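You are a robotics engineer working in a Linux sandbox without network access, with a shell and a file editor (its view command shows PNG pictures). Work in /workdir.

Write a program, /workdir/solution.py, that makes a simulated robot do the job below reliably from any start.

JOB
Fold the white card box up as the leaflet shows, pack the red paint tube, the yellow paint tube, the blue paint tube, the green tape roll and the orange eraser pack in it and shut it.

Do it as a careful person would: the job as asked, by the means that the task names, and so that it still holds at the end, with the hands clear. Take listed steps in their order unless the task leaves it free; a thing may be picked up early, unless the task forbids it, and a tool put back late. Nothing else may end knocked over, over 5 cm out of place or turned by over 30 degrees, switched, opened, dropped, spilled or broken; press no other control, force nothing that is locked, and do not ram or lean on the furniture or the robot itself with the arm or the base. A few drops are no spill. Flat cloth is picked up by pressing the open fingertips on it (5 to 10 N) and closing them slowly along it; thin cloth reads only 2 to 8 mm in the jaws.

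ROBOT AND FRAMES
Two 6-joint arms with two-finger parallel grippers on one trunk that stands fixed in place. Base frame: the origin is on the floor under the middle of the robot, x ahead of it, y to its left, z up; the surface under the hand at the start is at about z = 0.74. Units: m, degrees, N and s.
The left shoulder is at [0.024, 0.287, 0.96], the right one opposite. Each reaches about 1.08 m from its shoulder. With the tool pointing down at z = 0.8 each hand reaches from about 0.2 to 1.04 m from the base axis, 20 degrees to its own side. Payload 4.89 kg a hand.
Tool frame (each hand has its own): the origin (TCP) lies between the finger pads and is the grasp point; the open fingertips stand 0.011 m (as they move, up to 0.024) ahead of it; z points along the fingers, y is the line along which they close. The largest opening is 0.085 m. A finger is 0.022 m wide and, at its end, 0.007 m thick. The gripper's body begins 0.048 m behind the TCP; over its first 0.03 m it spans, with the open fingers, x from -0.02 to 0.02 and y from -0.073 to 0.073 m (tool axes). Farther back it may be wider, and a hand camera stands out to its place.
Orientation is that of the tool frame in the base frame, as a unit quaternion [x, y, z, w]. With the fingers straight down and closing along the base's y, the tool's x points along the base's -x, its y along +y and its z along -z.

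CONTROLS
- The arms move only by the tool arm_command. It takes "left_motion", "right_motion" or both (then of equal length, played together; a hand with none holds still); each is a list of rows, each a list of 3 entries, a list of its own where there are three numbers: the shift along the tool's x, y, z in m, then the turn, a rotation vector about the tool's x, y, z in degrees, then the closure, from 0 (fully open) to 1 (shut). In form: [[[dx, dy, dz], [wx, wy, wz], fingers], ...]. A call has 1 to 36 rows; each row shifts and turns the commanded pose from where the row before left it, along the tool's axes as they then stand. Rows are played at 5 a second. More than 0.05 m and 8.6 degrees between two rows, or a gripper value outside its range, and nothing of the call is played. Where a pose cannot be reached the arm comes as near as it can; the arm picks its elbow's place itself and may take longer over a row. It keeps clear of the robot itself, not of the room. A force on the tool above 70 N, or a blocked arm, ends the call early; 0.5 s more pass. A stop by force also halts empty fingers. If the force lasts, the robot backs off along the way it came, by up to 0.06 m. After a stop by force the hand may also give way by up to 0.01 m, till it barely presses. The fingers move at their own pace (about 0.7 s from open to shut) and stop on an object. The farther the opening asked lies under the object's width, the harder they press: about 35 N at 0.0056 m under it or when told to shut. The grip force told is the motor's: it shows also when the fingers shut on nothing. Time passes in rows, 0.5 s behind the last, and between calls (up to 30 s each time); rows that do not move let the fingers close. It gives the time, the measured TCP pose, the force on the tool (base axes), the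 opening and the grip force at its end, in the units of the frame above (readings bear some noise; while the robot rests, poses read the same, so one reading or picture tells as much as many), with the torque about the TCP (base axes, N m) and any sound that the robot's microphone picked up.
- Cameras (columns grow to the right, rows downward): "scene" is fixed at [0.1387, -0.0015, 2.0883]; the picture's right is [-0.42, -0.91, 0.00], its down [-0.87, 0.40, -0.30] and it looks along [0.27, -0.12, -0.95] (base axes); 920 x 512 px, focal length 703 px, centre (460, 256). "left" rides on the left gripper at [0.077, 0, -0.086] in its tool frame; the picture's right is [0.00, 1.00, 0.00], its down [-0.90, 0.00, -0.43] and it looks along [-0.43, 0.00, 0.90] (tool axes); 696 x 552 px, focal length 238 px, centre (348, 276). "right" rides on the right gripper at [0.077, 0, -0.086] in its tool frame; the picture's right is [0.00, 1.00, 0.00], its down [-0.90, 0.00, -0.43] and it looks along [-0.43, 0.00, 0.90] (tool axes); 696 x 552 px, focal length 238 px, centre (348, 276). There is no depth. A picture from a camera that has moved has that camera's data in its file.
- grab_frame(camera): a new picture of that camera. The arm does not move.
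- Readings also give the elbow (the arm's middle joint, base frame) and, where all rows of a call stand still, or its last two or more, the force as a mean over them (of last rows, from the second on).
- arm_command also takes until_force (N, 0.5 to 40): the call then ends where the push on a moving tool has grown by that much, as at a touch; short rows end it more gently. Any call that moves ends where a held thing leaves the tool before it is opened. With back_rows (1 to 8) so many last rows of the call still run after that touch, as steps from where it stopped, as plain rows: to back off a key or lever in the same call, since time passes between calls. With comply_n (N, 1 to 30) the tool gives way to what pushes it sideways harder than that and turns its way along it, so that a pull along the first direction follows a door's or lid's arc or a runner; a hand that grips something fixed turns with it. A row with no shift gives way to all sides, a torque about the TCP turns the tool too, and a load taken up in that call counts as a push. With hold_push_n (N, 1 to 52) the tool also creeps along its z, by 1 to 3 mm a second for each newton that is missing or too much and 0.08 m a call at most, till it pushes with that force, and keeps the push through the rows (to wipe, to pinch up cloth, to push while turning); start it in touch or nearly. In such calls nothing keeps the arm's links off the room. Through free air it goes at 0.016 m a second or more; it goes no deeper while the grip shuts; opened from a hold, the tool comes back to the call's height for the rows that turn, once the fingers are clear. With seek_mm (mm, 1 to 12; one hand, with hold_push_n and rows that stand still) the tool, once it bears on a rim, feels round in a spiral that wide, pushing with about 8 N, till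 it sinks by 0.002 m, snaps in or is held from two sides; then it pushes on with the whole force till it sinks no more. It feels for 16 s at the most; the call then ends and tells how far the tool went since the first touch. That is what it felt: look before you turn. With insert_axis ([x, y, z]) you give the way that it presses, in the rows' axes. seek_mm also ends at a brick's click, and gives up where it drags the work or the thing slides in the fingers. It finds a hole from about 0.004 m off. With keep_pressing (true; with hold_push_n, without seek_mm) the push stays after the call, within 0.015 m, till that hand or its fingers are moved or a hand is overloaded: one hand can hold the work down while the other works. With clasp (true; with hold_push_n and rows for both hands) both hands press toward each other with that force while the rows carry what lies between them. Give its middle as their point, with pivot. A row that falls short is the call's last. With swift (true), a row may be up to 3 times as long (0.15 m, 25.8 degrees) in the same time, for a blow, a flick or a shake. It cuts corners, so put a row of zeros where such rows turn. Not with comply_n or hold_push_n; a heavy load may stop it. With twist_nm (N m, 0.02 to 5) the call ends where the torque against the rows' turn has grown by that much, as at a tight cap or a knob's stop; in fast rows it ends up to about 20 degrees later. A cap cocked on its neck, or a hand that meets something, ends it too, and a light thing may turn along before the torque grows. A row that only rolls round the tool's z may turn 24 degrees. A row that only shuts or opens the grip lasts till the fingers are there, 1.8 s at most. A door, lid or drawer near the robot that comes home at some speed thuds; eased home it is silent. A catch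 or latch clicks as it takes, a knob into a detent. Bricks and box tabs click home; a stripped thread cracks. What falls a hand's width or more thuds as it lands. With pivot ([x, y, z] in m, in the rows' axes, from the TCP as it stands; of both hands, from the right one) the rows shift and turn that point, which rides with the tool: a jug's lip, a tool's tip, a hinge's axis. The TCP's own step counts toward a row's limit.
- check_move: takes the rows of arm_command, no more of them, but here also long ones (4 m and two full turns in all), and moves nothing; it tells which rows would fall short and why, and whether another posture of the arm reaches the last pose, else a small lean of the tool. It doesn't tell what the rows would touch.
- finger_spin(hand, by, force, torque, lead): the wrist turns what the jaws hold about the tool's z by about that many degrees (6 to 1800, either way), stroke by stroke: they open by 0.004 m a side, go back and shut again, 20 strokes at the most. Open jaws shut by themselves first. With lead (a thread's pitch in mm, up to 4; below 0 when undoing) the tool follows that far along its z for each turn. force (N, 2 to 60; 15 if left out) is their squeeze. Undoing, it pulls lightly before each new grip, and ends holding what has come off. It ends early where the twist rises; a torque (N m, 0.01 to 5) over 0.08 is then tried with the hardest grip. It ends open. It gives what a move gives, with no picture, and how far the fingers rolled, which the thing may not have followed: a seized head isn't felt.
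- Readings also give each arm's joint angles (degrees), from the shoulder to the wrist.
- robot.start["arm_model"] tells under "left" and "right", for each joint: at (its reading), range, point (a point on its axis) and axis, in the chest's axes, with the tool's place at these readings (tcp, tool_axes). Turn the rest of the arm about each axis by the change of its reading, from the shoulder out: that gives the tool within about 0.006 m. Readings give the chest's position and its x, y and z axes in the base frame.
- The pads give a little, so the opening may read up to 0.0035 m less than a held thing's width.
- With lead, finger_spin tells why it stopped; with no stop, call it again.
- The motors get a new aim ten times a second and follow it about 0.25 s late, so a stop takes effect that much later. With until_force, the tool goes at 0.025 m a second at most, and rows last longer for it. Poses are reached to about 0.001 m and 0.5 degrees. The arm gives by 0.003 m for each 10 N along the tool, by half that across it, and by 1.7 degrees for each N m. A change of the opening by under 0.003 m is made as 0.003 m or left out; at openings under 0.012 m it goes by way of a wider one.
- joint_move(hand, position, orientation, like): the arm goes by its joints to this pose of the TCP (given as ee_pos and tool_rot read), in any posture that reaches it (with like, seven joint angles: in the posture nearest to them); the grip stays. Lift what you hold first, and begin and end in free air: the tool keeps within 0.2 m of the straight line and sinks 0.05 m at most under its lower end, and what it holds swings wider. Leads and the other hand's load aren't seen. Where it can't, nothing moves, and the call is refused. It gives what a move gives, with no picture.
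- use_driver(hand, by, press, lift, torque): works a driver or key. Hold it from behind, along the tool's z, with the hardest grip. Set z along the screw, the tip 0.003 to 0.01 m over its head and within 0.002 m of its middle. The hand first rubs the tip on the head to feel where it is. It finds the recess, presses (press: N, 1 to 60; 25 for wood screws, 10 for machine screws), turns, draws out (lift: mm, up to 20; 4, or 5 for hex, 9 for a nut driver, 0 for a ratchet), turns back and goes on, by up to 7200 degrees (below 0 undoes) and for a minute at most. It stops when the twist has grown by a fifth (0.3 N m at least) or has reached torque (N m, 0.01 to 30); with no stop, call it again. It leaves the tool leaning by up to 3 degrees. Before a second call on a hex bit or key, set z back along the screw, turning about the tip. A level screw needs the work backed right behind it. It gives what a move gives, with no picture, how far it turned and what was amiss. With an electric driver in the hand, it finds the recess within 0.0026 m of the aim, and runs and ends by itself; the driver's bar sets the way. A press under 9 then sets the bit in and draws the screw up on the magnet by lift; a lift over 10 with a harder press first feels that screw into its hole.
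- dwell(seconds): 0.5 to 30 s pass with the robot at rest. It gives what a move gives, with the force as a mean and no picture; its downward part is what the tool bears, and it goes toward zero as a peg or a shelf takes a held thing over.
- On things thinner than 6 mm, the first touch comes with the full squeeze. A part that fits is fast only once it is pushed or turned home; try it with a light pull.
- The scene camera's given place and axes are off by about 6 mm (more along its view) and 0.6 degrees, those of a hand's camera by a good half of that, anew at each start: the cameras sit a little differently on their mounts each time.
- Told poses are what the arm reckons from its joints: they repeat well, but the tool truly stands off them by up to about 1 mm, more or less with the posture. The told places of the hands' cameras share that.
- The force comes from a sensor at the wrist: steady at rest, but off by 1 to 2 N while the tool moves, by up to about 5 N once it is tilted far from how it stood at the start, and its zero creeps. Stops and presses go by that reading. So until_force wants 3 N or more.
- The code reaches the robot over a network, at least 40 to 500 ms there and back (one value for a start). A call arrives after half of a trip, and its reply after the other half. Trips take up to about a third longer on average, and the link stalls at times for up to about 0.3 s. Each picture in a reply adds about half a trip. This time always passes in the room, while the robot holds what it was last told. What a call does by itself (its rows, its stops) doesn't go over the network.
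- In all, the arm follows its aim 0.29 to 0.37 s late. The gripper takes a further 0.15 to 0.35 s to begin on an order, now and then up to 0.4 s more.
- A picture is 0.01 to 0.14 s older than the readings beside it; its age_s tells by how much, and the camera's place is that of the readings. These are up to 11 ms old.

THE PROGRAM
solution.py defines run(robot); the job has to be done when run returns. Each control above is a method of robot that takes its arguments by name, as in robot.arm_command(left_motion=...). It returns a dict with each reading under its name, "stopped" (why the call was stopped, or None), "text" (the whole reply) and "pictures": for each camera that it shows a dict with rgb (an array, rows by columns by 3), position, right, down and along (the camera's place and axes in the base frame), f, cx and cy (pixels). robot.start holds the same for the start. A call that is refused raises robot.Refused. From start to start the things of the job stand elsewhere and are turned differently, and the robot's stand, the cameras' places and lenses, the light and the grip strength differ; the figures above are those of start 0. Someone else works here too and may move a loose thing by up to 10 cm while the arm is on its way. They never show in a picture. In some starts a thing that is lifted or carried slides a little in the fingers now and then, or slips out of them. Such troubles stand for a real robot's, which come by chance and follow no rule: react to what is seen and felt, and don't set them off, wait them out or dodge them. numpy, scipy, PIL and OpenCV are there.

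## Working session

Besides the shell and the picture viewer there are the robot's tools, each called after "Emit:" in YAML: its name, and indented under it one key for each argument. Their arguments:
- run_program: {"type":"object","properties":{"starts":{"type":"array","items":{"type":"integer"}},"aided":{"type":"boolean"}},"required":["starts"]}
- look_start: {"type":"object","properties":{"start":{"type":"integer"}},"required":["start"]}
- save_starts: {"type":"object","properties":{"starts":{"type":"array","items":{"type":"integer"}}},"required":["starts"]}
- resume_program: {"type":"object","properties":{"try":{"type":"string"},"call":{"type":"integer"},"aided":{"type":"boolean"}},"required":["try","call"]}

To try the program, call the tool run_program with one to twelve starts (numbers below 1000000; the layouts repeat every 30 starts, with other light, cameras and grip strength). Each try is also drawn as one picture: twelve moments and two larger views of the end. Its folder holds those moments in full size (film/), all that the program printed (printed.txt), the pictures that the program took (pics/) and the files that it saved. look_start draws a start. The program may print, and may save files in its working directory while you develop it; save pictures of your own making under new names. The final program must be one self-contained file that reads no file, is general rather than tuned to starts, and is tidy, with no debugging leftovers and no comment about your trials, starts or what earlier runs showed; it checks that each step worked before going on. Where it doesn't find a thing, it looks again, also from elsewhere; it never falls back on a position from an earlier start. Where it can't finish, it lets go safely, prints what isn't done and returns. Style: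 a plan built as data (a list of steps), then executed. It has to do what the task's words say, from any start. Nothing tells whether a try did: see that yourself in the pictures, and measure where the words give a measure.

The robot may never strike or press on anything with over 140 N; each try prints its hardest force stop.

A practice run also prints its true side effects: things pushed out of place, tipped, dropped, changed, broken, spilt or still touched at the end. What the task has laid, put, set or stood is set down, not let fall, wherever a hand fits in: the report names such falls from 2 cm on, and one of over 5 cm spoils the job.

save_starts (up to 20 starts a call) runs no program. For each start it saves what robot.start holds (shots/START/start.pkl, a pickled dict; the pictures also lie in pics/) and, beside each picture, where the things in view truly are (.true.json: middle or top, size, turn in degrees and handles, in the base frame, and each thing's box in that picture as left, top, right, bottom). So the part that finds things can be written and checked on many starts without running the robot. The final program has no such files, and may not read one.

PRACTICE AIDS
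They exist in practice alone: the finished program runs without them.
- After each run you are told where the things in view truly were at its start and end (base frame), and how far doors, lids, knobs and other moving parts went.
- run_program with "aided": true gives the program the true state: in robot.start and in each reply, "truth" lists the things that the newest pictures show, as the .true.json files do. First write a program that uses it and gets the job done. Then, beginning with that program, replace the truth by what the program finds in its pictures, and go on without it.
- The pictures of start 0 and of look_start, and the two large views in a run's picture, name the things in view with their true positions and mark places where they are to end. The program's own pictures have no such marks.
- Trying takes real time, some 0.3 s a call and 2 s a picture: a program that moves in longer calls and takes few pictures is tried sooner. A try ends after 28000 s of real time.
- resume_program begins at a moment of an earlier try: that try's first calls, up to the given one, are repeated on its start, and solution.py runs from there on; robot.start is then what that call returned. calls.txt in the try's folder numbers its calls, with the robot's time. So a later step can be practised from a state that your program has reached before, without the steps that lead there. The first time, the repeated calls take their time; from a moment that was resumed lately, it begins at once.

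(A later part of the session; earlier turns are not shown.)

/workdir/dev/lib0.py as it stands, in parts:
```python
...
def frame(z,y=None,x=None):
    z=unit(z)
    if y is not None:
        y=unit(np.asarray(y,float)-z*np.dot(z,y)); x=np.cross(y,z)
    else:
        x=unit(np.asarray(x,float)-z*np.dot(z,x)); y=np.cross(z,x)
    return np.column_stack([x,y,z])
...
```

Emit:
run_program:
  starts: [1,13,22,25,38,68]
  aided: true

```text
start 1: the program ran to its end; ended at 36 s after 13 calls; force stops 0; side effects: kit box is still touched; picture: runs/041_start1/film.png
truly, at the start (base frame, m): white card box middle [0.63, -0.017, 0.741], turned -91.0 degrees; red paint tube middle [0.558, 0.167, 0.75], turned -161.0 degrees; white card box inside top [0.631, -0.017, 0.743], turned -91.0 degrees; yellow paint tube middle [0.579, 0.262, 0.75], turned 31.0 degrees; blue paint tube middle [0.79, 0.311, 0.75], turned 148.0 degrees; green tape roll middle [0.501, -0.303, 0.749], turned -47.0 degrees; orange eraser pack middle [0.605, -0.234, 0.749], turned 153.0 degrees; white card box right side middle [0.628, -0.136, 0.741], turned to 0.0 degrees (shut 90.0, open 0.0); white card box right front ear middle [0.534, -0.135, 0.741], turned to -0.0 degrees (shut 90.0, open 0.0); white card box left front ear middle [0.537, 0.103, 0.741], turned to -0.0 degrees (shut 90.0, open 0.0); white card box right back ear middle [0.72, -0.137, 0.741], turned to 0.0 degrees (shut 90.0, open 0.0); white card box left side middle [0.631, 0.102, 0.741], turned to 0.0 degrees (shut 90.0, open 0.0); brass thumb nut middle [0.535, 0.412, 0.754], turned 90.0 degrees; brass thumb nut middle [0.485, 0.412, 0.754], turned 90.0 degrees; leather washer middle [0.585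, 0.412, 0.758], turned 90.0 degrees; white card box front wall middle [0.538, -0.016, 0.741], turned to -0.0 degrees (shut 90.0, open 0.0)
truly, at the end (base frame, m): white card box middle [0.631, -0.019, 0.741], turned -91.0 degrees; red paint tube middle [0.558, 0.167, 0.75], turned -161.0 degrees; white card box inside top [0.632, -0.019, 0.743], turned -91.0 degrees; yellow paint tube middle [0.579, 0.262, 0.75], turned 31.0 degrees; blue paint tube middle [0.79, 0.311, 0.75], turned 148.0 degrees; green tape roll middle [0.501, -0.303, 0.749], turned -47.0 degrees; white card box right side middle [0.63, -0.138, 0.742], turned to 0.0 degrees (shut 90.0, open 0.0); white card box back wall middle [0.722, -0.02, 0.741], turned to 0.0 degrees (shut 90.0, open 0.0); white card box front wall middle [0.539, -0.018, 0.742], turned to 0.0 degrees (shut 90.0, open 0.0); white card box left side middle [0.632, 0.077, 0.764], turned to 92.5 degrees (shut 90.0, open 0.0); white card box wall top middle [0.513, -0.018, 0.742], turned to -0.0 degrees (shut 90.0, open 0.0); white card box left back ear middle [0.718, 0.091, 0.765], turned to -37.3 degrees (shut 90.0, open 0.0); white card box left front ear middle [0.543, 0.095, 0.765], turned to -37.3 degrees (shut 90.0, open 0.0); white card box right back ear middle [0.721, -0.139, 0.742], turned to 0.0 degrees (shut 90.0, open 0.0); white card box right front ear middle [0.535, -0.137, 0.742], turned to 0.0 degrees (shut 90.0, open 0.0); white card box inner wall middle [0.488, -0.018, 0.742], turned to -0.0 degrees (shut 90.0, open 0.0)
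truly, parts that move: white card box right side turns from 90 (shut) to 0 (open) degrees: 0 at the start, 0 to 0 on the way, 0 at the end; white card box right front ear turns from 90 (shut) to 0 (open) degrees: -0 at the start, -0 to -0 on the way, 0 at the end; white card box left front ear turns from 90 (shut) to 0 (open) degrees: -0 at the start, -68.3 to -0 on the way, -37.3 at the end; white card box right back ear turns from 90 (shut) to 0 (open) degrees: 0 at the start, 0 to 0 on the way, 0 at the end; white card box left side turns from 90 (shut) to 0 (open) degrees: 0 at the start, 0 to 157.5 on the way, 92.5 at the end; white card box front wall turns from 90 (shut) to 0 (open) degrees: -0 at the start, -0 to -0 on the way, 0 at the end; white card box back wall turns from 90 (shut) to 0 (open) degrees: -0 at the start, -0 to -0 on the way, 0 at the end; white card box wall top turns from 90 (shut) to 0 (open) degrees: -0 at the start, -0 to -0 on the way, -0 at the end
   (5)  box [0.63, -0.017, 0.741] -91.0 0 
hinge [-95.7  -0.    1.5]
   (8) first box [0.63, -0.019, 0.741] -91.0 0 ls=23
[8] t=14 l tip(-146.6 0.8 16.5) e(-4.9 0.6 0.1) F(-16.0 0.8 -0.3) w0.0  
   (9) ajar box [0.63, -0.019, 0.741] -91.0 0 ls=6
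   (10) second box [0.631, -0.019, 0.741] -91.0 0 ls=45
[10] t=21 l tip(-136.4 -0.3 25.0) e(0.0 -0.3 -0.6) F(-4.9 -1.5 -4.5) w0.0  
   (11) reached box [0.631, -0.019, 0.741] -91.0 0 lbe=-28 lfe=-28 ls=148
[11] t=25 l tip(-72.9 0.1 23.4) e(-2.4 -0.1 8.4) F(-14.7 -4.9 18.7) w0.0  
[12] t=32 l tip(-69.9 0.3 17.7) e(0.5 0.1 2.7) F(-4.3 -0.1 5.3) w0.0  
   (12) over box [0.631, -0.019, 0.741] -91.0 0 lbe=-68 lfe=-68 ls=158
   (13) rest box [0.631, -0.019, 0.741] -91.0 0 lbe=-37 lfe=-37 ls=92

start 13: the program ran to its end; ended at 35 s after 13 calls; force stops 0; side effects: kit box is still touched; picture: runs/041_start13/film.png
truly, at the start (base frame, m): white card box middle [0.511, -0.004, 0.741], turned -94.0 degrees; red paint tube middle [0.638, 0.181, 0.75], turned 157.0 degrees; white card box inside top [0.512, -0.004, 0.743], turned -94.0 degrees; yellow paint tube middle [0.404, 0.292, 0.75], turned 119.0 degrees; blue paint tube middle [0.637, 0.34, 0.75], turned -8.0 degrees; green tape roll middle [0.477, -0.246, 0.749], turned 87.0 degrees; orange eraser pack middle [0.399, -0.174, 0.749], turned -151.0 degrees; brass post bar middle [0.642, 0.462, 0.778], turned -90.0 degrees; leather washer middle [0.585, 0.462, 0.758], turned 90.0 degrees; leather washer middle [0.535, 0.462, 0.758], turned 90.0 degrees; white card box right back ear middle [0.593, -0.13, 0.741], turned to 0.0 degrees (shut 90.0, open 0.0); white card box right lid wing middle [0.683, -0.127, 0.741], turned to 0.0 degrees (shut 90.0, open 0.0); fittings board middle [0.545, 0.462, 0.749], turned -90.0 degrees; brass thumb nut middle [0.485, 0.462, 0.754], turned 90.0 degrees; white card box right side middle [0.502, -0.123, 0.741], turned to 0.0 degrees (shut 90.0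, open 0.0); white card box left back ear middle [0.611, 0.107, 0.741], turned to 0.0 degrees (shut 90.0, open 0.0)
truly, at the end (base frame, m): white card box middle [0.512, -0.006, 0.741], turned -94.0 degrees; red paint tube middle [0.638, 0.181, 0.75], turned 157.0 degrees; white card box inside top [0.513, -0.006, 0.743], turned -94.0 degrees; yellow paint tube middle [0.404, 0.292, 0.75], turned 119.0 degrees; blue paint tube middle [0.637, 0.34, 0.75], turned -8.0 degrees; green tape roll middle [0.477, -0.246, 0.749], turned 87.0 degrees; orange eraser pack middle [0.399, -0.174, 0.749], turned -151.0 degrees; white card box right side middle [0.503, -0.125, 0.742], turned to 0.0 degrees (shut 90.0, open 0.0); white card box back wall middle [0.603, -0.013, 0.741], turned to 0.0 degrees (shut 90.0, open 0.0); white card box front wall middle [0.42, 0.001, 0.742], turned to 0.0 degrees (shut 90.0, open 0.0); white card box left side middle [0.519, 0.09, 0.764], turned to 92.3 degrees (shut 90.0, open 0.0); white card box wall top middle [0.394, 0.003, 0.742], turned to -0.0 degrees (shut 90.0, open 0.0); white card box left front ear middle [0.432, 0.113, 0.765], turned to -37.3 degrees (shut 90.0, open 0.0); white card box left back ear middle [0.605, 0.099, 0.765], turned to -37.3 degrees (shut 90.0, open 0.0); white card box right back ear middle [0.594, -0.131, 0.742], turned to 0.0 degrees (shut 90.0, open 0.0); white card box right front ear middle [0.409, -0.117, 0.742], turned to 0.0 degrees (shut 90.0, open 0.0)
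truly, parts that move: white card box right back ear turns from 90 (shut) to 0 (open) degrees: 0 at the start, 0 to 0 on the way, 0 at the end; white card box right lid wing turns from 90 (shut) to 0 (open) degrees: 0 at the start, 0 to 0 on the way, 0 at the end; white card box right side turns from 90 (shut) to 0 (open) degrees: 0 at the start, 0 to 0 on the way, 0 at the end; white card box left back ear turns from 90 (shut) to 0 (open) degrees: 0 at the start, -68.4 to 0 on the way, -37.3 at the end; white card box back wall turns from 90 (shut) to 0 (open) degrees: -0 at the start, -0 to -0 on the way, 0 at the end; white card box front wall turns from 90 (shut) to 0 (open) degrees: -0 at the start, -0 to -0 on the way, 0 at the end; white card box wall top turns from 90 (shut) to 0 (open) degrees: -0 at the start, -0 to -0 on the way, -0 at the end; white card box left side turns from 90 (shut) to 0 (open) degrees: 0 at the start, 0 to 157.5 on the way, 92.3 at the end
   (5)  box [0.511, -0.004, 0.741] -94.0 0 
hinge [-96.1  -0.    1.5]
   (8) first box [0.511, -0.006, 0.741] -94.0 0 ls=24
[8] t=14 l tip(-146.6 0.3 17.0) e(-4.6 0.2 0.6) F(-14.7 0.3 1.4) w0.0  
   (9) ajar box [0.511, -0.006, 0.741] -94.0 0 ls=6
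   (10) second box [0.511, -0.006, 0.741] -94.0 0 ls=44
[10] t=21 l tip(-137.1 0.7 25.0) e(-0.6 0.8 -0.6) F(-3.9 -0.5 -2.2) w0.0  
   (11) reached box [0.511, -0.006, 0.741] -94.0 0 lbe=-30 lfe=-30 ls=148
[11] t=25 l tip(-73.9 0.8 22.2) e(-3.3 0.8 7.2) F(-14.4 -3.0 18.7) w0.0  
[12] t=32 l tip(-71.1 0.8 17.2) e(-0.6 0.8 2.2) F(-4.6 0.3 6.5) w0.0  
   (12) over box [0.511, -0.006, 0.741] -94.0 0 lbe=-68 lfe=-68 ls=158
   (13) rest box [0.512, -0.006, 0.741] -94.0 0 lbe=-37 lfe=-37 ls=92

start 22: the program ran to its end; ended at 33 s after 13 calls; force stops 0; side effects: kit box is still touched; picture: runs/041_start22/film.png
truly, at the start (base frame, m): white card box middle [0.521, 0.019, 0.741], turned -102.0 degrees; red paint tube middle [0.366, 0.28, 0.75], turned 113.0 degrees; white card box inside top [0.522, 0.018, 0.743], turned -102.0 degrees; yellow paint tube middle [0.57, 0.328, 0.75], turned 7.0 degrees; blue paint tube middle [0.683, 0.2, 0.75], turned -127.0 degrees; green tape roll middle [0.599, -0.195, 0.749], turned -79.0 degrees; orange eraser pack middle [0.447, -0.231, 0.749], turned -24.0 degrees; white card box right lid wing middle [0.674, -0.126, 0.741], turned to 0.0 degrees (shut 90.0, open 0.0); brass post bar middle [0.592, 0.462, 0.778], turned -90.0 degrees; white card box right back ear middle [0.584, -0.117, 0.741], turned to 0.0 degrees (shut 90.0, open 0.0); leather washer middle [0.535, 0.462, 0.758], turned 90.0 degrees; white card box lid middle [0.695, -0.019, 0.741], turned to -0.0 degrees (shut 90.0, open 0.0); white card box right side middle [0.495, -0.098, 0.741], turned to 0.0 degrees (shut 90.0, open 0.0); white card box lid flap middle [0.775, -0.036, 0.741], turned to 0.0 degrees (shut 90.0, open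 0.0); leather washer middle [0.485, 0.462, 0.758], turned 90.0 degrees; fittings board middle [0.495, 0.462, 0.749], turned -90.0 degrees
truly, at the end (base frame, m): white card box middle [0.521, 0.017, 0.741], turned -102.0 degrees; red paint tube middle [0.366, 0.28, 0.75], turned 113.0 degrees; white card box inside top [0.523, 0.017, 0.743], turned -102.0 degrees; yellow paint tube middle [0.57, 0.328, 0.75], turned 7.0 degrees; blue paint tube middle [0.683, 0.2, 0.75], turned -127.0 degrees; green tape roll middle [0.599, -0.195, 0.749], turned -79.0 degrees; orange eraser pack middle [0.447, -0.231, 0.749], turned -24.0 degrees; white card box right side middle [0.496, -0.099, 0.742], turned to 0.0 degrees (shut 90.0, open 0.0); white card box back wall middle [0.611, -0.002, 0.741], turned to 0.0 degrees (shut 90.0, open 0.0); white card box front wall middle [0.431, 0.037, 0.742], turned to 0.0 degrees (shut 90.0, open 0.0); white card box left side middle [0.541, 0.111, 0.764], turned to 92.4 degrees (shut 90.0, open 0.0); white card box wall top middle [0.406, 0.042, 0.742], turned to -0.0 degrees (shut 90.0, open 0.0); white card box left front ear middle [0.459, 0.146, 0.765], turned to -38.0 degrees (shut 90.0, open 0.0); white card box left back ear middle [0.628, 0.108, 0.765], turned to -38.0 degrees (shut 90.0, open 0.0); white card box right back ear middle [0.585, -0.118, 0.742], turned to 0.0 degrees (shut 90.0, open 0.0); white card box right front ear middle [0.404, -0.079, 0.742], turned to 0.0 degrees (shut 90.0, open 0.0)
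truly, parts that move: white card box right lid wing turns from 90 (shut) to 0 (open) degrees: 0 at the start, 0 to 0 on the way, 0 at the end; white card box right back ear turns from 90 (shut) to 0 (open) degrees: 0 at the start, 0 to 0 on the way, 0 at the end; white card box lid turns from 90 (shut) to 0 (open) degrees: -0 at the start, -0 to -0 on the way, -0 at the end; white card box right side turns from 90 (shut) to 0 (open) degrees: 0 at the start, 0 to 0 on the way, 0 at the end; white card box lid flap turns from 90 (shut) to 0 (open) degrees: 0 at the start, 0 to 0 on the way, 0 at the end; white card box back wall turns from 90 (shut) to 0 (open) degrees: -0 at the start, -0 to -0 on the way, 0 at the end; white card box front wall turns from 90 (shut) to 0 (open) degrees: -0 at the start, -0 to -0 on the way, 0 at the end; white card box wall top turns from 90 (shut) to 0 (open) degrees: -0 at the start, -0 to -0 on the way, -0 at the end
   (5)  box [0.521, 0.019, 0.741] -102.0 0 
hinge [-95.8  -0.    1.5]
   (8) first box [0.521, 0.017, 0.741] -102.0 0 ls=23
[8] t=13 l tip(-146.8 0.3 16.5) e(-4.9 0.3 0.2) F(-16.6 -0.7 2.0) w0.0  
   (9) ajar box [0.521, 0.017, 0.741] -102.0 0 ls=6
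   (10) second box [0.521, 0.017, 0.741] -102.0 0 ls=44
[10] t=19 l tip(-136.9 0.6 24.6) e(-0.6 0.5 -1.0) F(-2.3 -0.2 -3.2) w0.0  
   (11) reached box [0.521, 0.017, 0.741] -102.0 0 lbe=-30 lfe=-30 ls=148
[11] t=23 l tip(-73.9 0.9 22.3) e(-3.6 0.7 7.3) F(-14.1 -4.4 19.3) w0.0  
[12] t=30 l tip(-71.1 1.2 17.3) e(-0.8 1.1 2.3) F(-5.5 -0.2 7.2) w0.0  
   (12) over box [0.521, 0.017, 0.741] -102.0 0 lbe=-70 lfe=-70 ls=158
   (13) rest box [0.521, 0.017, 0.741] -102.0 0 lbe=-38 lfe=-38 ls=92

start 25: the program ran to its end; ended at 36 s after 13 calls; force stops 0; side effects: kit box is still touched; picture: runs/041_start25/film.png
truly, at the start (base frame, m): white card box middle [0.487, 0.086, 0.741], turned -85.0 degrees; red paint tube middle [0.371, 0.406, 0.75], turned -150.0 degrees; white card box inside top [0.488, 0.086, 0.743], turned -85.0 degrees; yellow paint tube middle [0.478, 0.337, 0.75], turned -54.0 degrees; blue paint tube middle [0.579, 0.322, 0.75], turned 105.0 degrees; green tape roll middle [0.363, -0.174, 0.749], turned 123.0 degrees; orange eraser pack middle [0.518, -0.133, 0.749], turned -67.0 degrees; brass post bar middle [0.592, 0.512, 0.778], turned -90.0 degrees; leather washer middle [0.535, 0.512, 0.758], turned 90.0 degrees; leather washer middle [0.485, 0.512, 0.758], turned 90.0 degrees; fittings board middle [0.495, 0.512, 0.749], turned -90.0 degrees; brass thumb nut middle [0.435, 0.512, 0.754], turned 90.0 degrees; pink journal section middle [0.637, 0.655, 0.756], turned -90.0 degrees; white card box right back ear middle [0.587, -0.025, 0.741], turned to 0.0 degrees (shut 90.0, open 0.0); red journal section middle [0.549, 0.655, 0.756], turned -90.0 degrees; white card box right side middle [0.496, -0.033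, 0.741], turned to 0.0 degrees (shut 90.0, open 0.0)
truly, at the end (base frame, m): white card box middle [0.488, 0.084, 0.741], turned -85.0 degrees; red paint tube middle [0.371, 0.406, 0.75], turned -150.0 degrees; white card box inside top [0.49, 0.084, 0.743], turned -85.0 degrees; yellow paint tube middle [0.478, 0.337, 0.75], turned -54.0 degrees; blue paint tube middle [0.579, 0.322, 0.75], turned 105.0 degrees; green tape roll middle [0.363, -0.174, 0.749], turned 123.0 degrees; white card box right side middle [0.498, -0.035, 0.742], turned to 0.0 degrees (shut 90.0, open 0.0); white card box front wall middle [0.397, 0.076, 0.742], turned to 0.0 degrees (shut 90.0, open 0.0); white card box back wall middle [0.58, 0.092, 0.741], turned to 0.0 degrees (shut 90.0, open 0.0); white card box left side middle [0.48, 0.179, 0.764], turned to 92.4 degrees (shut 90.0, open 0.0); white card box wall top middle [0.371, 0.074, 0.742], turned to -0.0 degrees (shut 90.0, open 0.0); white card box left front ear middle [0.391, 0.189, 0.765], turned to -37.0 degrees (shut 90.0, open 0.0); white card box left back ear middle [0.565, 0.202, 0.765], turned to -37.0 degrees (shut 90.0, open 0.0); white card box right back ear middle [0.589, -0.027, 0.742], turned to 0.0 degrees (shut 90.0, open 0.0); white card box right front ear middle [0.404, -0.043, 0.742], turned to 0.0 degrees (shut 90.0, open 0.0); white card box inner wall middle [0.346, 0.072, 0.742], turned to -0.0 degrees (shut 90.0, open 0.0)
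truly, parts that move: white card box right back ear turns from 90 (shut) to 0 (open) degrees: 0 at the start, 0 to 0 on the way, 0 at the end; white card box right side turns from 90 (shut) to 0 (open) degrees: 0 at the start, 0 to 0 on the way, 0 at the end; white card box front wall turns from 90 (shut) to 0 (open) degrees: -0 at the start, -0 to -0 on the way, 0 at the end; white card box back wall turns from 90 (shut) to 0 (open) degrees: -0 at the start, -0 to -0 on the way, 0 at the end; white card box wall top turns from 90 (shut) to 0 (open) degrees: -0 at the start, -0 to -0 on the way, -0 at the end; white card box left side turns from 90 (shut) to 0 (open) degrees: 0 at the start, 0 to 157.4 on the way, 92.4 at the end; white card box right front ear turns from 90 (shut) to 0 (open) degrees: -0 at the start, -0 to -0 on the way, 0 at the end; white card box inner wall turns from 90 (shut) to 0 (open) degrees: 0 at the start, 0 to 0 on the way, -0 at the end
   (5)  box [0.487, 0.086, 0.741] -85.0 0 
hinge [-96.1  -0.    1.5]
   (8) first box [0.488, 0.084, 0.741] -85.0 0 ls=24
[8] t=14 l tip(-145.8 0.0 16.8) e(-4.0 0.0 0.4) F(-14.7 1.1 1.8) w0.0  
   (9) ajar box [0.488, 0.084, 0.741] -85.0 0 ls=7
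   (10) second box [0.488, 0.084, 0.741] -85.0 0 ls=42
[10] t=21 l tip(-137.8 -0.4 25.2) e(-1.1 -0.4 -0.4) F(-5.4 1.7 -1.5) w0.0  
   (11) reached box [0.488, 0.084, 0.741] -85.0 0 lbe=-29 lfe=-29 ls=148
[11] t=25 l tip(-74.5 -0.2 21.6) e(-3.8 -0.3 6.6) F(-15.3 -4.6 20.1) w0.0  
[12] t=32 l tip(-71.9 -0.0 16.8) e(-1.2 -0.2 1.8) F(-5.8 -1.1 5.9) w0.0  
   (12) over box [0.488, 0.084, 0.741] -85.0 0 lbe=-68 lfe=-68 ls=157
   (13) rest box [0.488, 0.084, 0.741] -85.0 0 lbe=-37 lfe=-37 ls=92

start 38: the program ran to its end; ended at 33 s after 13 calls; force stops 0; side effects: kit box is still touched; picture: runs/041_start38/film.png
truly, at the start (base frame, m): white card box middle [0.532, -0.016, 0.741], turned -93.0 degrees; red paint tube middle [0.536, 0.268, 0.75], turned 150.0 degrees; white card box inside top [0.533, -0.016, 0.743], turned -93.0 degrees; yellow paint tube middle [0.399, 0.303, 0.75], turned -117.0 degrees; blue paint tube middle [0.766, 0.25, 0.75], turned 175.0 degrees; green tape roll middle [0.626, -0.249, 0.749], turned -163.0 degrees; orange eraser pack middle [0.704, -0.205, 0.749], turned 163.0 degrees; white card box right lid wing middle [0.707, -0.134, 0.741], turned to 0.0 degrees (shut 90.0, open 0.0); brass post bar middle [0.642, 0.412, 0.778], turned -90.0 degrees; white card box right back ear middle [0.617, -0.14, 0.741], turned to 0.0 degrees (shut 90.0, open 0.0); leather washer middle [0.585, 0.412, 0.758], turned 90.0 degrees; leather washer middle [0.535, 0.412, 0.758], turned 90.0 degrees; white card box right side middle [0.526, -0.135, 0.741], turned to 0.0 degrees (shut 90.0, open 0.0); fittings board middle [0.545, 0.412, 0.749], turned -90.0 degrees; pink journal section middle [0.687, 0.555, 0.756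], turned -90.0 degrees; white card box lid middle [0.71, -0.025, 0.741], turned to -0.0 degrees (shut 90.0, open 0.0)
truly, at the end (base frame, m): white card box middle [0.532, -0.018, 0.741], turned -93.0 degrees; red paint tube middle [0.536, 0.268, 0.75], turned 150.0 degrees; white card box inside top [0.534, -0.019, 0.743], turned -93.0 degrees; yellow paint tube middle [0.399, 0.303, 0.75], turned -117.0 degrees; blue paint tube middle [0.766, 0.25, 0.75], turned 175.0 degrees; green tape roll middle [0.626, -0.249, 0.749], turned -163.0 degrees; orange eraser pack middle [0.704, -0.205, 0.749], turned 163.0 degrees; white card box right side middle [0.527, -0.137, 0.742], turned to 0.0 degrees (shut 90.0, open 0.0); white card box back wall middle [0.624, -0.023, 0.741], turned to 0.0 degrees (shut 90.0, open 0.0); white card box front wall middle [0.441, -0.014, 0.742], turned to 0.0 degrees (shut 90.0, open 0.0); white card box left side middle [0.537, 0.077, 0.764], turned to 91.4 degrees (shut 90.0, open 0.0); white card box wall top middle [0.415, -0.013, 0.742], turned to -0.0 degrees (shut 90.0, open 0.0); white card box left back ear middle [0.624, 0.087, 0.764], turned to -34.2 degrees (shut 90.0, open 0.0); white card box left front ear middle [0.449, 0.098, 0.764], turned to -34.2 degrees (shut 90.0, open 0.0); white card box right back ear middle [0.618, -0.142, 0.742], turned to 0.0 degrees (shut 90.0, open 0.0); white card box right front ear middle [0.432, -0.133, 0.742], turned to 0.0 degrees (shut 90.0, open 0.0)
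truly, parts that move: white card box right lid wing turns from 90 (shut) to 0 (open) degrees: 0 at the start, 0 to 0 on the way, 0 at the end; white card box right back ear turns from 90 (shut) to 0 (open) degrees: 0 at the start, 0 to 0 on the way, 0 at the end; white card box right side turns from 90 (shut) to 0 (open) degrees: 0 at the start, 0 to 0 on the way, 0 at the end; white card box lid turns from 90 (shut) to 0 (open) degrees: -0 at the start, -0 to -0 on the way, -0 at the end; white card box back wall turns from 90 (shut) to 0 (open) degrees: -0 at the start, -0 to -0 on the way, 0 at the end; white card box front wall turns from 90 (shut) to 0 (open) degrees: -0 at the start, -0 to -0 on the way, 0 at the end; white card box wall top turns from 90 (shut) to 0 (open) degrees: -0 at the start, -0 to -0 on the way, -0 at the end; white card box left side turns from 90 (shut) to 0 (open) degrees: 0 at the start, 0 to 156.2 on the way, 91.4 at the end
   (5)  box [0.532, -0.016, 0.741] -93.0 0 
hinge [-95.4   0.    1.5]
   (8) first box [0.532, -0.019, 0.741] -93.0 0 ls=25
[8] t=13 l tip(-145.3 1.0 17.5) e(-4.0 0.9 1.1) F(-13.3 0.5 1.5) w0.0  
   (9) ajar box [0.532, -0.019, 0.741] -93.0 0 ls=7
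   (10) second box [0.532, -0.019, 0.741] -93.0 0 ls=43
[10] t=20 l tip(-137.0 -0.1 25.2) e(-1.1 -0.1 -0.4) F(-3.5 0.0 -2.7) w0.0  
   (11) reached box [0.532, -0.019, 0.741] -93.0 0 lbe=-27 lfe=-27 ls=147
[11] t=23 l tip(-73.5 0.4 22.5) e(-3.7 0.3 7.5) F(-13.2 -1.8 18.0) w0.0  
[12] t=30 l tip(-70.5 0.4 17.7) e(-0.8 0.2 2.7) F(-4.4 0.6 5.6) w0.0  
   (12) over box [0.532, -0.019, 0.741] -93.0 0 lbe=-64 lfe=-64 ls=156
   (13) rest box [0.532, -0.018, 0.741] -93.0 0 lbe=-34 lfe=-34 ls=91

start 68: the program ran to its end; ended at 34 s after 13 calls; force stops 0; side effects: kit box is still touched; picture: runs/041_start68/film.png
truly, at the start (base frame, m): white card box middle [0.532, -0.016, 0.741], turned -93.0 degrees; red paint tube middle [0.536, 0.268, 0.75], turned 150.0 degrees; white card box inside top [0.533, -0.016, 0.743], turned -93.0 degrees; yellow paint tube middle [0.399, 0.303, 0.75], turned -117.0 degrees; blue paint tube middle [0.766, 0.25, 0.75], turned 175.0 degrees; green tape roll middle [0.626, -0.249, 0.749], turned -163.0 degrees; orange eraser pack middle [0.704, -0.205, 0.749], turned 163.0 degrees; white card box left side middle [0.538, 0.103, 0.741], turned to 0.0 degrees (shut 90.0, open 0.0); white card box left front ear middle [0.443, 0.107, 0.741], turned to -0.0 degrees (shut 90.0, open 0.0); white card box right side middle [0.526, -0.135, 0.741], turned to 0.0 degrees (shut 90.0, open 0.0); leather washer middle [0.535, 0.412, 0.758], turned 90.0 degrees; white card box right back ear middle [0.617, -0.14, 0.741], turned to 0.0 degrees (shut 90.0, open 0.0); brass thumb nut middle [0.485, 0.412, 0.754], turned 90.0 degrees; white card box left back ear middle [0.629, 0.098, 0.741], turned to 0.0 degrees (shut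 90.0, open 0.0); leather washer middle [0.585, 0.412, 0.758], turned 90.0 degrees; white card box right front ear middle [0.432, -0.131, 0.741], turned to -0.0 degrees (shut 90.0, open 0.0)
truly, at the end (base frame, m): white card box middle [0.532, -0.018, 0.741], turned -93.0 degrees; red paint tube middle [0.536, 0.268, 0.75], turned 150.0 degrees; white card box inside top [0.534, -0.018, 0.743], turned -93.0 degrees; yellow paint tube middle [0.399, 0.303, 0.75], turned -117.0 degrees; blue paint tube middle [0.766, 0.25, 0.75], turned 175.0 degrees; orange eraser pack middle [0.704, -0.205, 0.749], turned 163.0 degrees; white card box right side middle [0.526, -0.137, 0.742], turned to 0.0 degrees (shut 90.0, open 0.0); white card box back wall middle [0.624, -0.023, 0.741], turned to 0.0 degrees (shut 90.0, open 0.0); white card box front wall middle [0.44, -0.014, 0.742], turned to 0.0 degrees (shut 90.0, open 0.0); white card box left side middle [0.537, 0.077, 0.764], turned to 92.0 degrees (shut 90.0, open 0.0); white card box wall top middle [0.415, -0.013, 0.742], turned to -0.0 degrees (shut 90.0, open 0.0); white card box left back ear middle [0.624, 0.088, 0.764], turned to -36.1 degrees (shut 90.0, open 0.0); white card box left front ear middle [0.449, 0.098, 0.765], turned to -36.1 degrees (shut 90.0, open 0.0); white card box right back ear middle [0.617, -0.142, 0.742], turned to 0.0 degrees (shut 90.0, open 0.0); white card box right front ear middle [0.432, -0.133, 0.742], turned to 0.0 degrees (shut 90.0, open 0.0); white card box inner wall middle [0.389, -0.011, 0.742], turned to -0.0 degrees (shut 90.0, open 0.0)
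truly, parts that move: white card box left side turns from 90 (shut) to 0 (open) degrees: 0 at the start, 0 to 157.2 on the way, 92 at the end; white card box left front ear turns from 90 (shut) to 0 (open) degrees: -0 at the start, -67.2 to -0 on the way, -36.1 at the end; white card box right side turns from 90 (shut) to 0 (open) degrees: 0 at the start, 0 to 0 on the way, 0 at the end; white card box right back ear turns from 90 (shut) to 0 (open) degrees: 0 at the start, 0 to 0 on the way, 0 at the end; white card box left back ear turns from 90 (shut) to 0 (open) degrees: 0 at the start, -67.2 to 0 on the way, -36.1 at the end; white card box right front ear turns from 90 (shut) to 0 (open) degrees: -0 at the start, -0 to -0 on the way, 0 at the end; white card box back wall turns from 90 (shut) to 0 (open) degrees: -0 at the start, -0 to -0 on the way, 0 at the end; white card box front wall turns from 90 (shut) to 0 (open) degrees: -0 at the start, -0 to 0.1 on the way, 0 at the end
   (5)  box [0.532, -0.016, 0.741] -93.0 0 
hinge [-96.    0.    1.5]
   (8) first box [0.532, -0.019, 0.741] -93.0 0 ls=24
[8] t=14 l tip(-145.9 0.7 16.7) e(-4.1 0.5 0.3) F(-13.2 0.7 -0.2) w0.0  
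   (9) ajar box [0.532, -0.019, 0.741] -93.0 0 ls=6
   (10) second box [0.532, -0.018, 0.741] -93.0 0 ls=43
[10] t=20 l tip(-137.2 0.1 24.9) e(-0.8 0.2 -0.7) F(-4.4 0.2 -2.2) w0.0  
   (11) reached box [0.532, -0.018, 0.741] -93.0 0 lbe=-28 lfe=-28 ls=148
[11] t=24 l tip(-74.0 0.6 22.2) e(-3.6 0.6 7.2) F(-13.8 -2.7 16.5) w0.0  
[12] t=31 l tip(-71.0 0.8 16.9) e(-0.8 0.8 1.9) F(-3.9 -0.2 5.8) w0.0  
   (12) over box [0.532, -0.018, 0.741] -93.0 0 lbe=-67 lfe=-67 ls=157
   (13) rest box [0.532, -0.018, 0.741] -93.0 0 lbe=-36 lfe=-36 ls=92
```

```bash
mkdir -p /workdir/src; cd /workdir/src
cat > a_core.py <<'EOF'
"""Folds a mailer box from its flat blank, packs five things in it and shuts it.

Lengths are in mm and angles in degrees. The box's own frame has its origin under the middle of
its floor, with x towards its right side and y towards its lid.
"""
from collections import namedtuple

import cv2
import numpy as np
from scipy.optimize import least_squares
from scipy.spatial.transform import Rotation

HANDS = ("left", "right")
AHEAD, LEFT, UP = np.eye(3)
SHOULDER = {"left": np.array([24.0, 287.0, 0.0]), "right": np.array([24.0, -287.0, 0.0])}
FULL_OPENING = 85.3
HALF_TIP = 11.0
FINGER = 6.7
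ROLL_LIMIT = 160.0


class Setback(Exception):
    """A step did not have the effect that it should have."""


def require(condition, complaint):
    if not condition:
        raise Setback(complaint)


# ---------------------------------------------------------------------------------------- geometry

def vec(*parts):
    return np.array(parts, float)


def unit(v):
    return np.asarray(v, float) / np.linalg.norm(v)


def sin(degrees):
    return np.sin(np.radians(degrees))


def cos(degrees):
    return np.cos(np.radians(degrees))


def wrap(degrees):
    return (degrees + 180.0) % 360.0 - 180.0


def heading(v):
    return np.degrees(np.arctan2(v[1], v[0]))


def level(degrees):
    return vec(cos(degrees), sin(degrees), 0)


def turn(axis, degrees):
    return Rotation.from_rotvec(unit(axis) * np.radians(degrees)).as_matrix()


def angle_between(a, b):
    return np.degrees(Rotation.from_matrix(a.T @ b).magnitude())


class Frame:
    """A place on the table and a turn about the vertical."""

    def __init__(self, origin, yaw):
        self.origin, self.yaw, self.R = np.asarray(origin, float), float(yaw), turn(UP, yaw)

    def at(self, x, y, z=0.0):
        return self.origin + self.along(x, y, z)

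    def along(self, x, y, z=0.0):
        return self.R @ vec(x, y, z)

    def world(self, points):
        return self.origin + np.asarray(points, float) @ self.R.T

    def local(self, points):
        return (np.asarray(points, float) - self.origin) @ self.R

    def gap(self, other, reach):
        """How far a point within `reach` of the origin may differ between the two frames."""
        return np.linalg.norm((self.origin - other.origin)[:2]) + reach * np.radians(abs(wrap(self.yaw - other.yaw)))


# -------------------------------------------------------------------------------------------- arms

Way = namedtuple("Way", "place axes opening")


def other(hand):
    return HANDS[hand == "left"]


def own_side(hand):
    return LEFT if hand == "left" else -LEFT


def aim(fingers, camera):
    """Tool axes with the fingers along one direction and the camera on the side of the other."""
    z = unit(fingers)
    x = unit(camera - z * np.dot(z, camera))
    return np.column_stack([x, np.cross(z, x), z])


def upright(camera):
    return aim(-UP, camera)


def leaning(away, lean, camera):
    return aim(-sin(lean) * away - cos(lean) * UP, camera)


def tip_length(opening):
    return 24.2 - 61.0 * (1 - np.sqrt(1 - ((opening / 2 - 5) / 61.0) ** 2))


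def way(point, axes, opening=0.0, offset=(0.0, 0.0)):
    """The waypoint that puts a point of the fingertips' end plane on `point`."""
    return Way(point - axes @ vec(*offset, tip_length(opening)), axes, opening)


def touch(point, axes, toward):
    """The waypoint that puts on `point` the corner of the shut fingertips that is foremost `toward`."""
    return way(point, axes, 0.0, np.sign(np.round(axes.T @ toward, 2))[:2] * (HALF_TIP, FINGER))


def shifted(waypoint, by):
    return waypoint._replace(place=waypoint.place + by)


def roll(hand, place, axes):
    """The last joint's angle: how far the camera stands round from facing the hand's shoulder."""
    camera = Rotation.align_vectors([-UP], [axes[:, 2]])[0].apply(axes[:, 0])
    return wrap(heading(camera) - heading(SHOULDER[hand] - place))


class Arms:
    """Both arms, driven through waypoints in the base frame."""

    def __init__(self, robot):
        self.robot, self.state = robot, robot.start
        self.aimed = {}
        for hand in HANDS:
            self.aimed[hand] = Way(*self.pose(hand), min(self.width(hand), FULL_OPENING))

    def pose(self, hand):
        return (1000 * np.array(self.state[hand + "_ee_pos"]),
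                Rotation.from_quat(self.state[hand + "_tool_rot"]).as_matrix())

    def here(self, hand):
        return Way(*self.pose(hand), self.aimed[hand].opening)

    def tip(self, hand):
        place, axes = self.pose(hand)
        return place + axes[:, 2] * tip_length(self.width(hand))

    def width(self, hand):
        return 1000 * self.state[hand + "_width"]

    def force(self, hand):
        return np.array(self.state[hand + "_contact_force"])

    def heard(self, sound):
        return any(sound in line for line in self.state["text"].split("heard")[1:])

    def wait(self, seconds):
        self.state = self.robot.dwell(seconds=seconds)

    def steady_force(self, hand, seconds=0.6):
        self.wait(seconds)
        return self.force(hand)

    def _rows(self, paths, speed, spin):
        now = {hand: self.aimed[hand] for hand in paths}
        rows = {hand: [] for hand in paths}
        for i in range(max(map(len, paths.values()))):
            goal = {hand: path[min(i, len(path) - 1)] for hand, path in paths.items()}
            count = max(int(np.ceil(max(5 * np.linalg.norm(goal[hand].place - now[hand].place) / speed,
                                        5 * angle_between(now[hand].axes, goal[hand].axes) / spin, 0.5)))
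                        for hand in paths)
            for hand in paths:
                a, b = now[hand], goal[hand]
                twist = Rotation.from_matrix(a.axes.T @ b.axes).as_rotvec()
                rows[hand] += [Way(a.place + (b.place - a.place) * t, a.axes @ Rotation.from_rotvec(twist * t).as_matrix(),
                                   a.opening + (b.opening - a.opening) * t) for t in np.arange(1, count + 1) / count]
            now = goal
        return rows

    def _play(self, rows, options):
        motion = {}
        for hand, ways in rows.items():
            motion[hand + "_motion"] = [
                [(a.axes.T @ (b.place - a.place) / 1000).tolist(),
                 Rotation.from_matrix(a.axes.T @ b.axes).as_rotvec(degrees=True).tolist(),
                 float(np.clip(1 - b.opening / FULL_OPENING, 0, 1))] for a, b in zip([self.aimed[hand]] + ways, ways)]
        self.state = self.robot.arm_command(**motion, **options)
        stop = self.state["stopped"] or ("out of reach" if "short by" in self.state["text"] else None)
        for hand, ways in rows.items():
            self.aimed[hand] = Way(*self.pose(hand), ways[-1].opening) if stop else ways[-1]
        return stop

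    def attempt(self, paths, speed=230.0, spin=42.0, loaded=False, **options):
        """Plays a path for each hand and tells why they stopped early, if they did.

        A free hand starts from where it is; a `loaded` one from the aim that it is pushed off."""
        for hand in paths:
            if not loaded and np.linalg.norm(self.aimed[hand].place - self.pose(hand)[0]) < 2.0:
                self.aimed[hand] = self.here(hand)
        rows = self._rows(paths, speed, spin)
        for first in range(0, max(map(len, rows.values())), 36):
            stop = self._play({hand: ways[first:first + 36] for hand, ways in rows.items()}, options)
            if stop:
                return stop
        return None

    def move(self, paths, **options):
        """Plays the paths to their end. Card that slips from between the fingers is no reason to stop."""
        stop = self.attempt(paths, **options)
        if stop and "left the tool" in stop:
            nearest = {hand: int(np.argmin([np.linalg.norm(w.place - self.pose(hand)[0]) for w in path]))
                       for hand, path in paths.items()}
            stop = self.attempt({hand: path[nearest[hand]:] for hand, path in paths.items()}, **options)
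        require(not stop, f"a move was stopped: {stop}")

    def route(self, hand, goal):
        """Two waypoints to `goal` that turn the wrist the way round that it can go."""
        place, axes = self.pose(hand)
        middle = (place + goal.place) / 2
        halfway = (roll(hand, place, axes) + roll(hand, goal.place, goal.axes)) / 2
        camera = level(heading(SHOULDER[hand] - middle) + halfway)
        return [Way(middle, aim(axes[:, 2] + goal.axes[:, 2], camera), goal.opening), goal]

    def travel(self, goals, **options):
        self.move({hand: self.route(hand, goal) for hand, goal in goals.items()}, **options)


EOF
cat > collect.py <<'EOF'
def run(robot):
    import pickle
    a=Arms(robot); out=[]
    t={t['name']:t for t in robot.start['truth']}['white card box']
    box=Frame([t['centre'][0]*1000,t['centre'][1]*1000,740],t['yaw'])
    def snap(h,tag):
        r=robot.grab_frame(camera=h); out.append(dict(hand=h,tag=tag,pic=r['pictures'][h],pose=a.pose(h),width=a.width(h),truth=r['truth']))
    a.travel({'left':way(vec(560,230,1070),upright(LEFT)),'right':way(vec(560,-190,1070),upright(-LEFT))})
    for h in HANDS: snap(h,'survey')
    c=box.at(0,50)
    for h in HANDS:
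        home=heading(SHOULDER[h]-c); s=own_side(h)[1]
        for k,(r,z) in enumerate(((-80*s,190),(0,130),(80*s,190))):
            g={h:way(c+z*UP,upright(level(home+r)))}
            if k==0: g[other(h)]=way(vec(450,0,1000)+420*own_side(other(h)),upright(-AHEAD))
            a.travel(g); snap(h,'cal')
    pickle.dump(out,open('views.pkl','wb'))
EOF
cat a_core.py collect.py > ../solution.py
```

```text
(no output)
```

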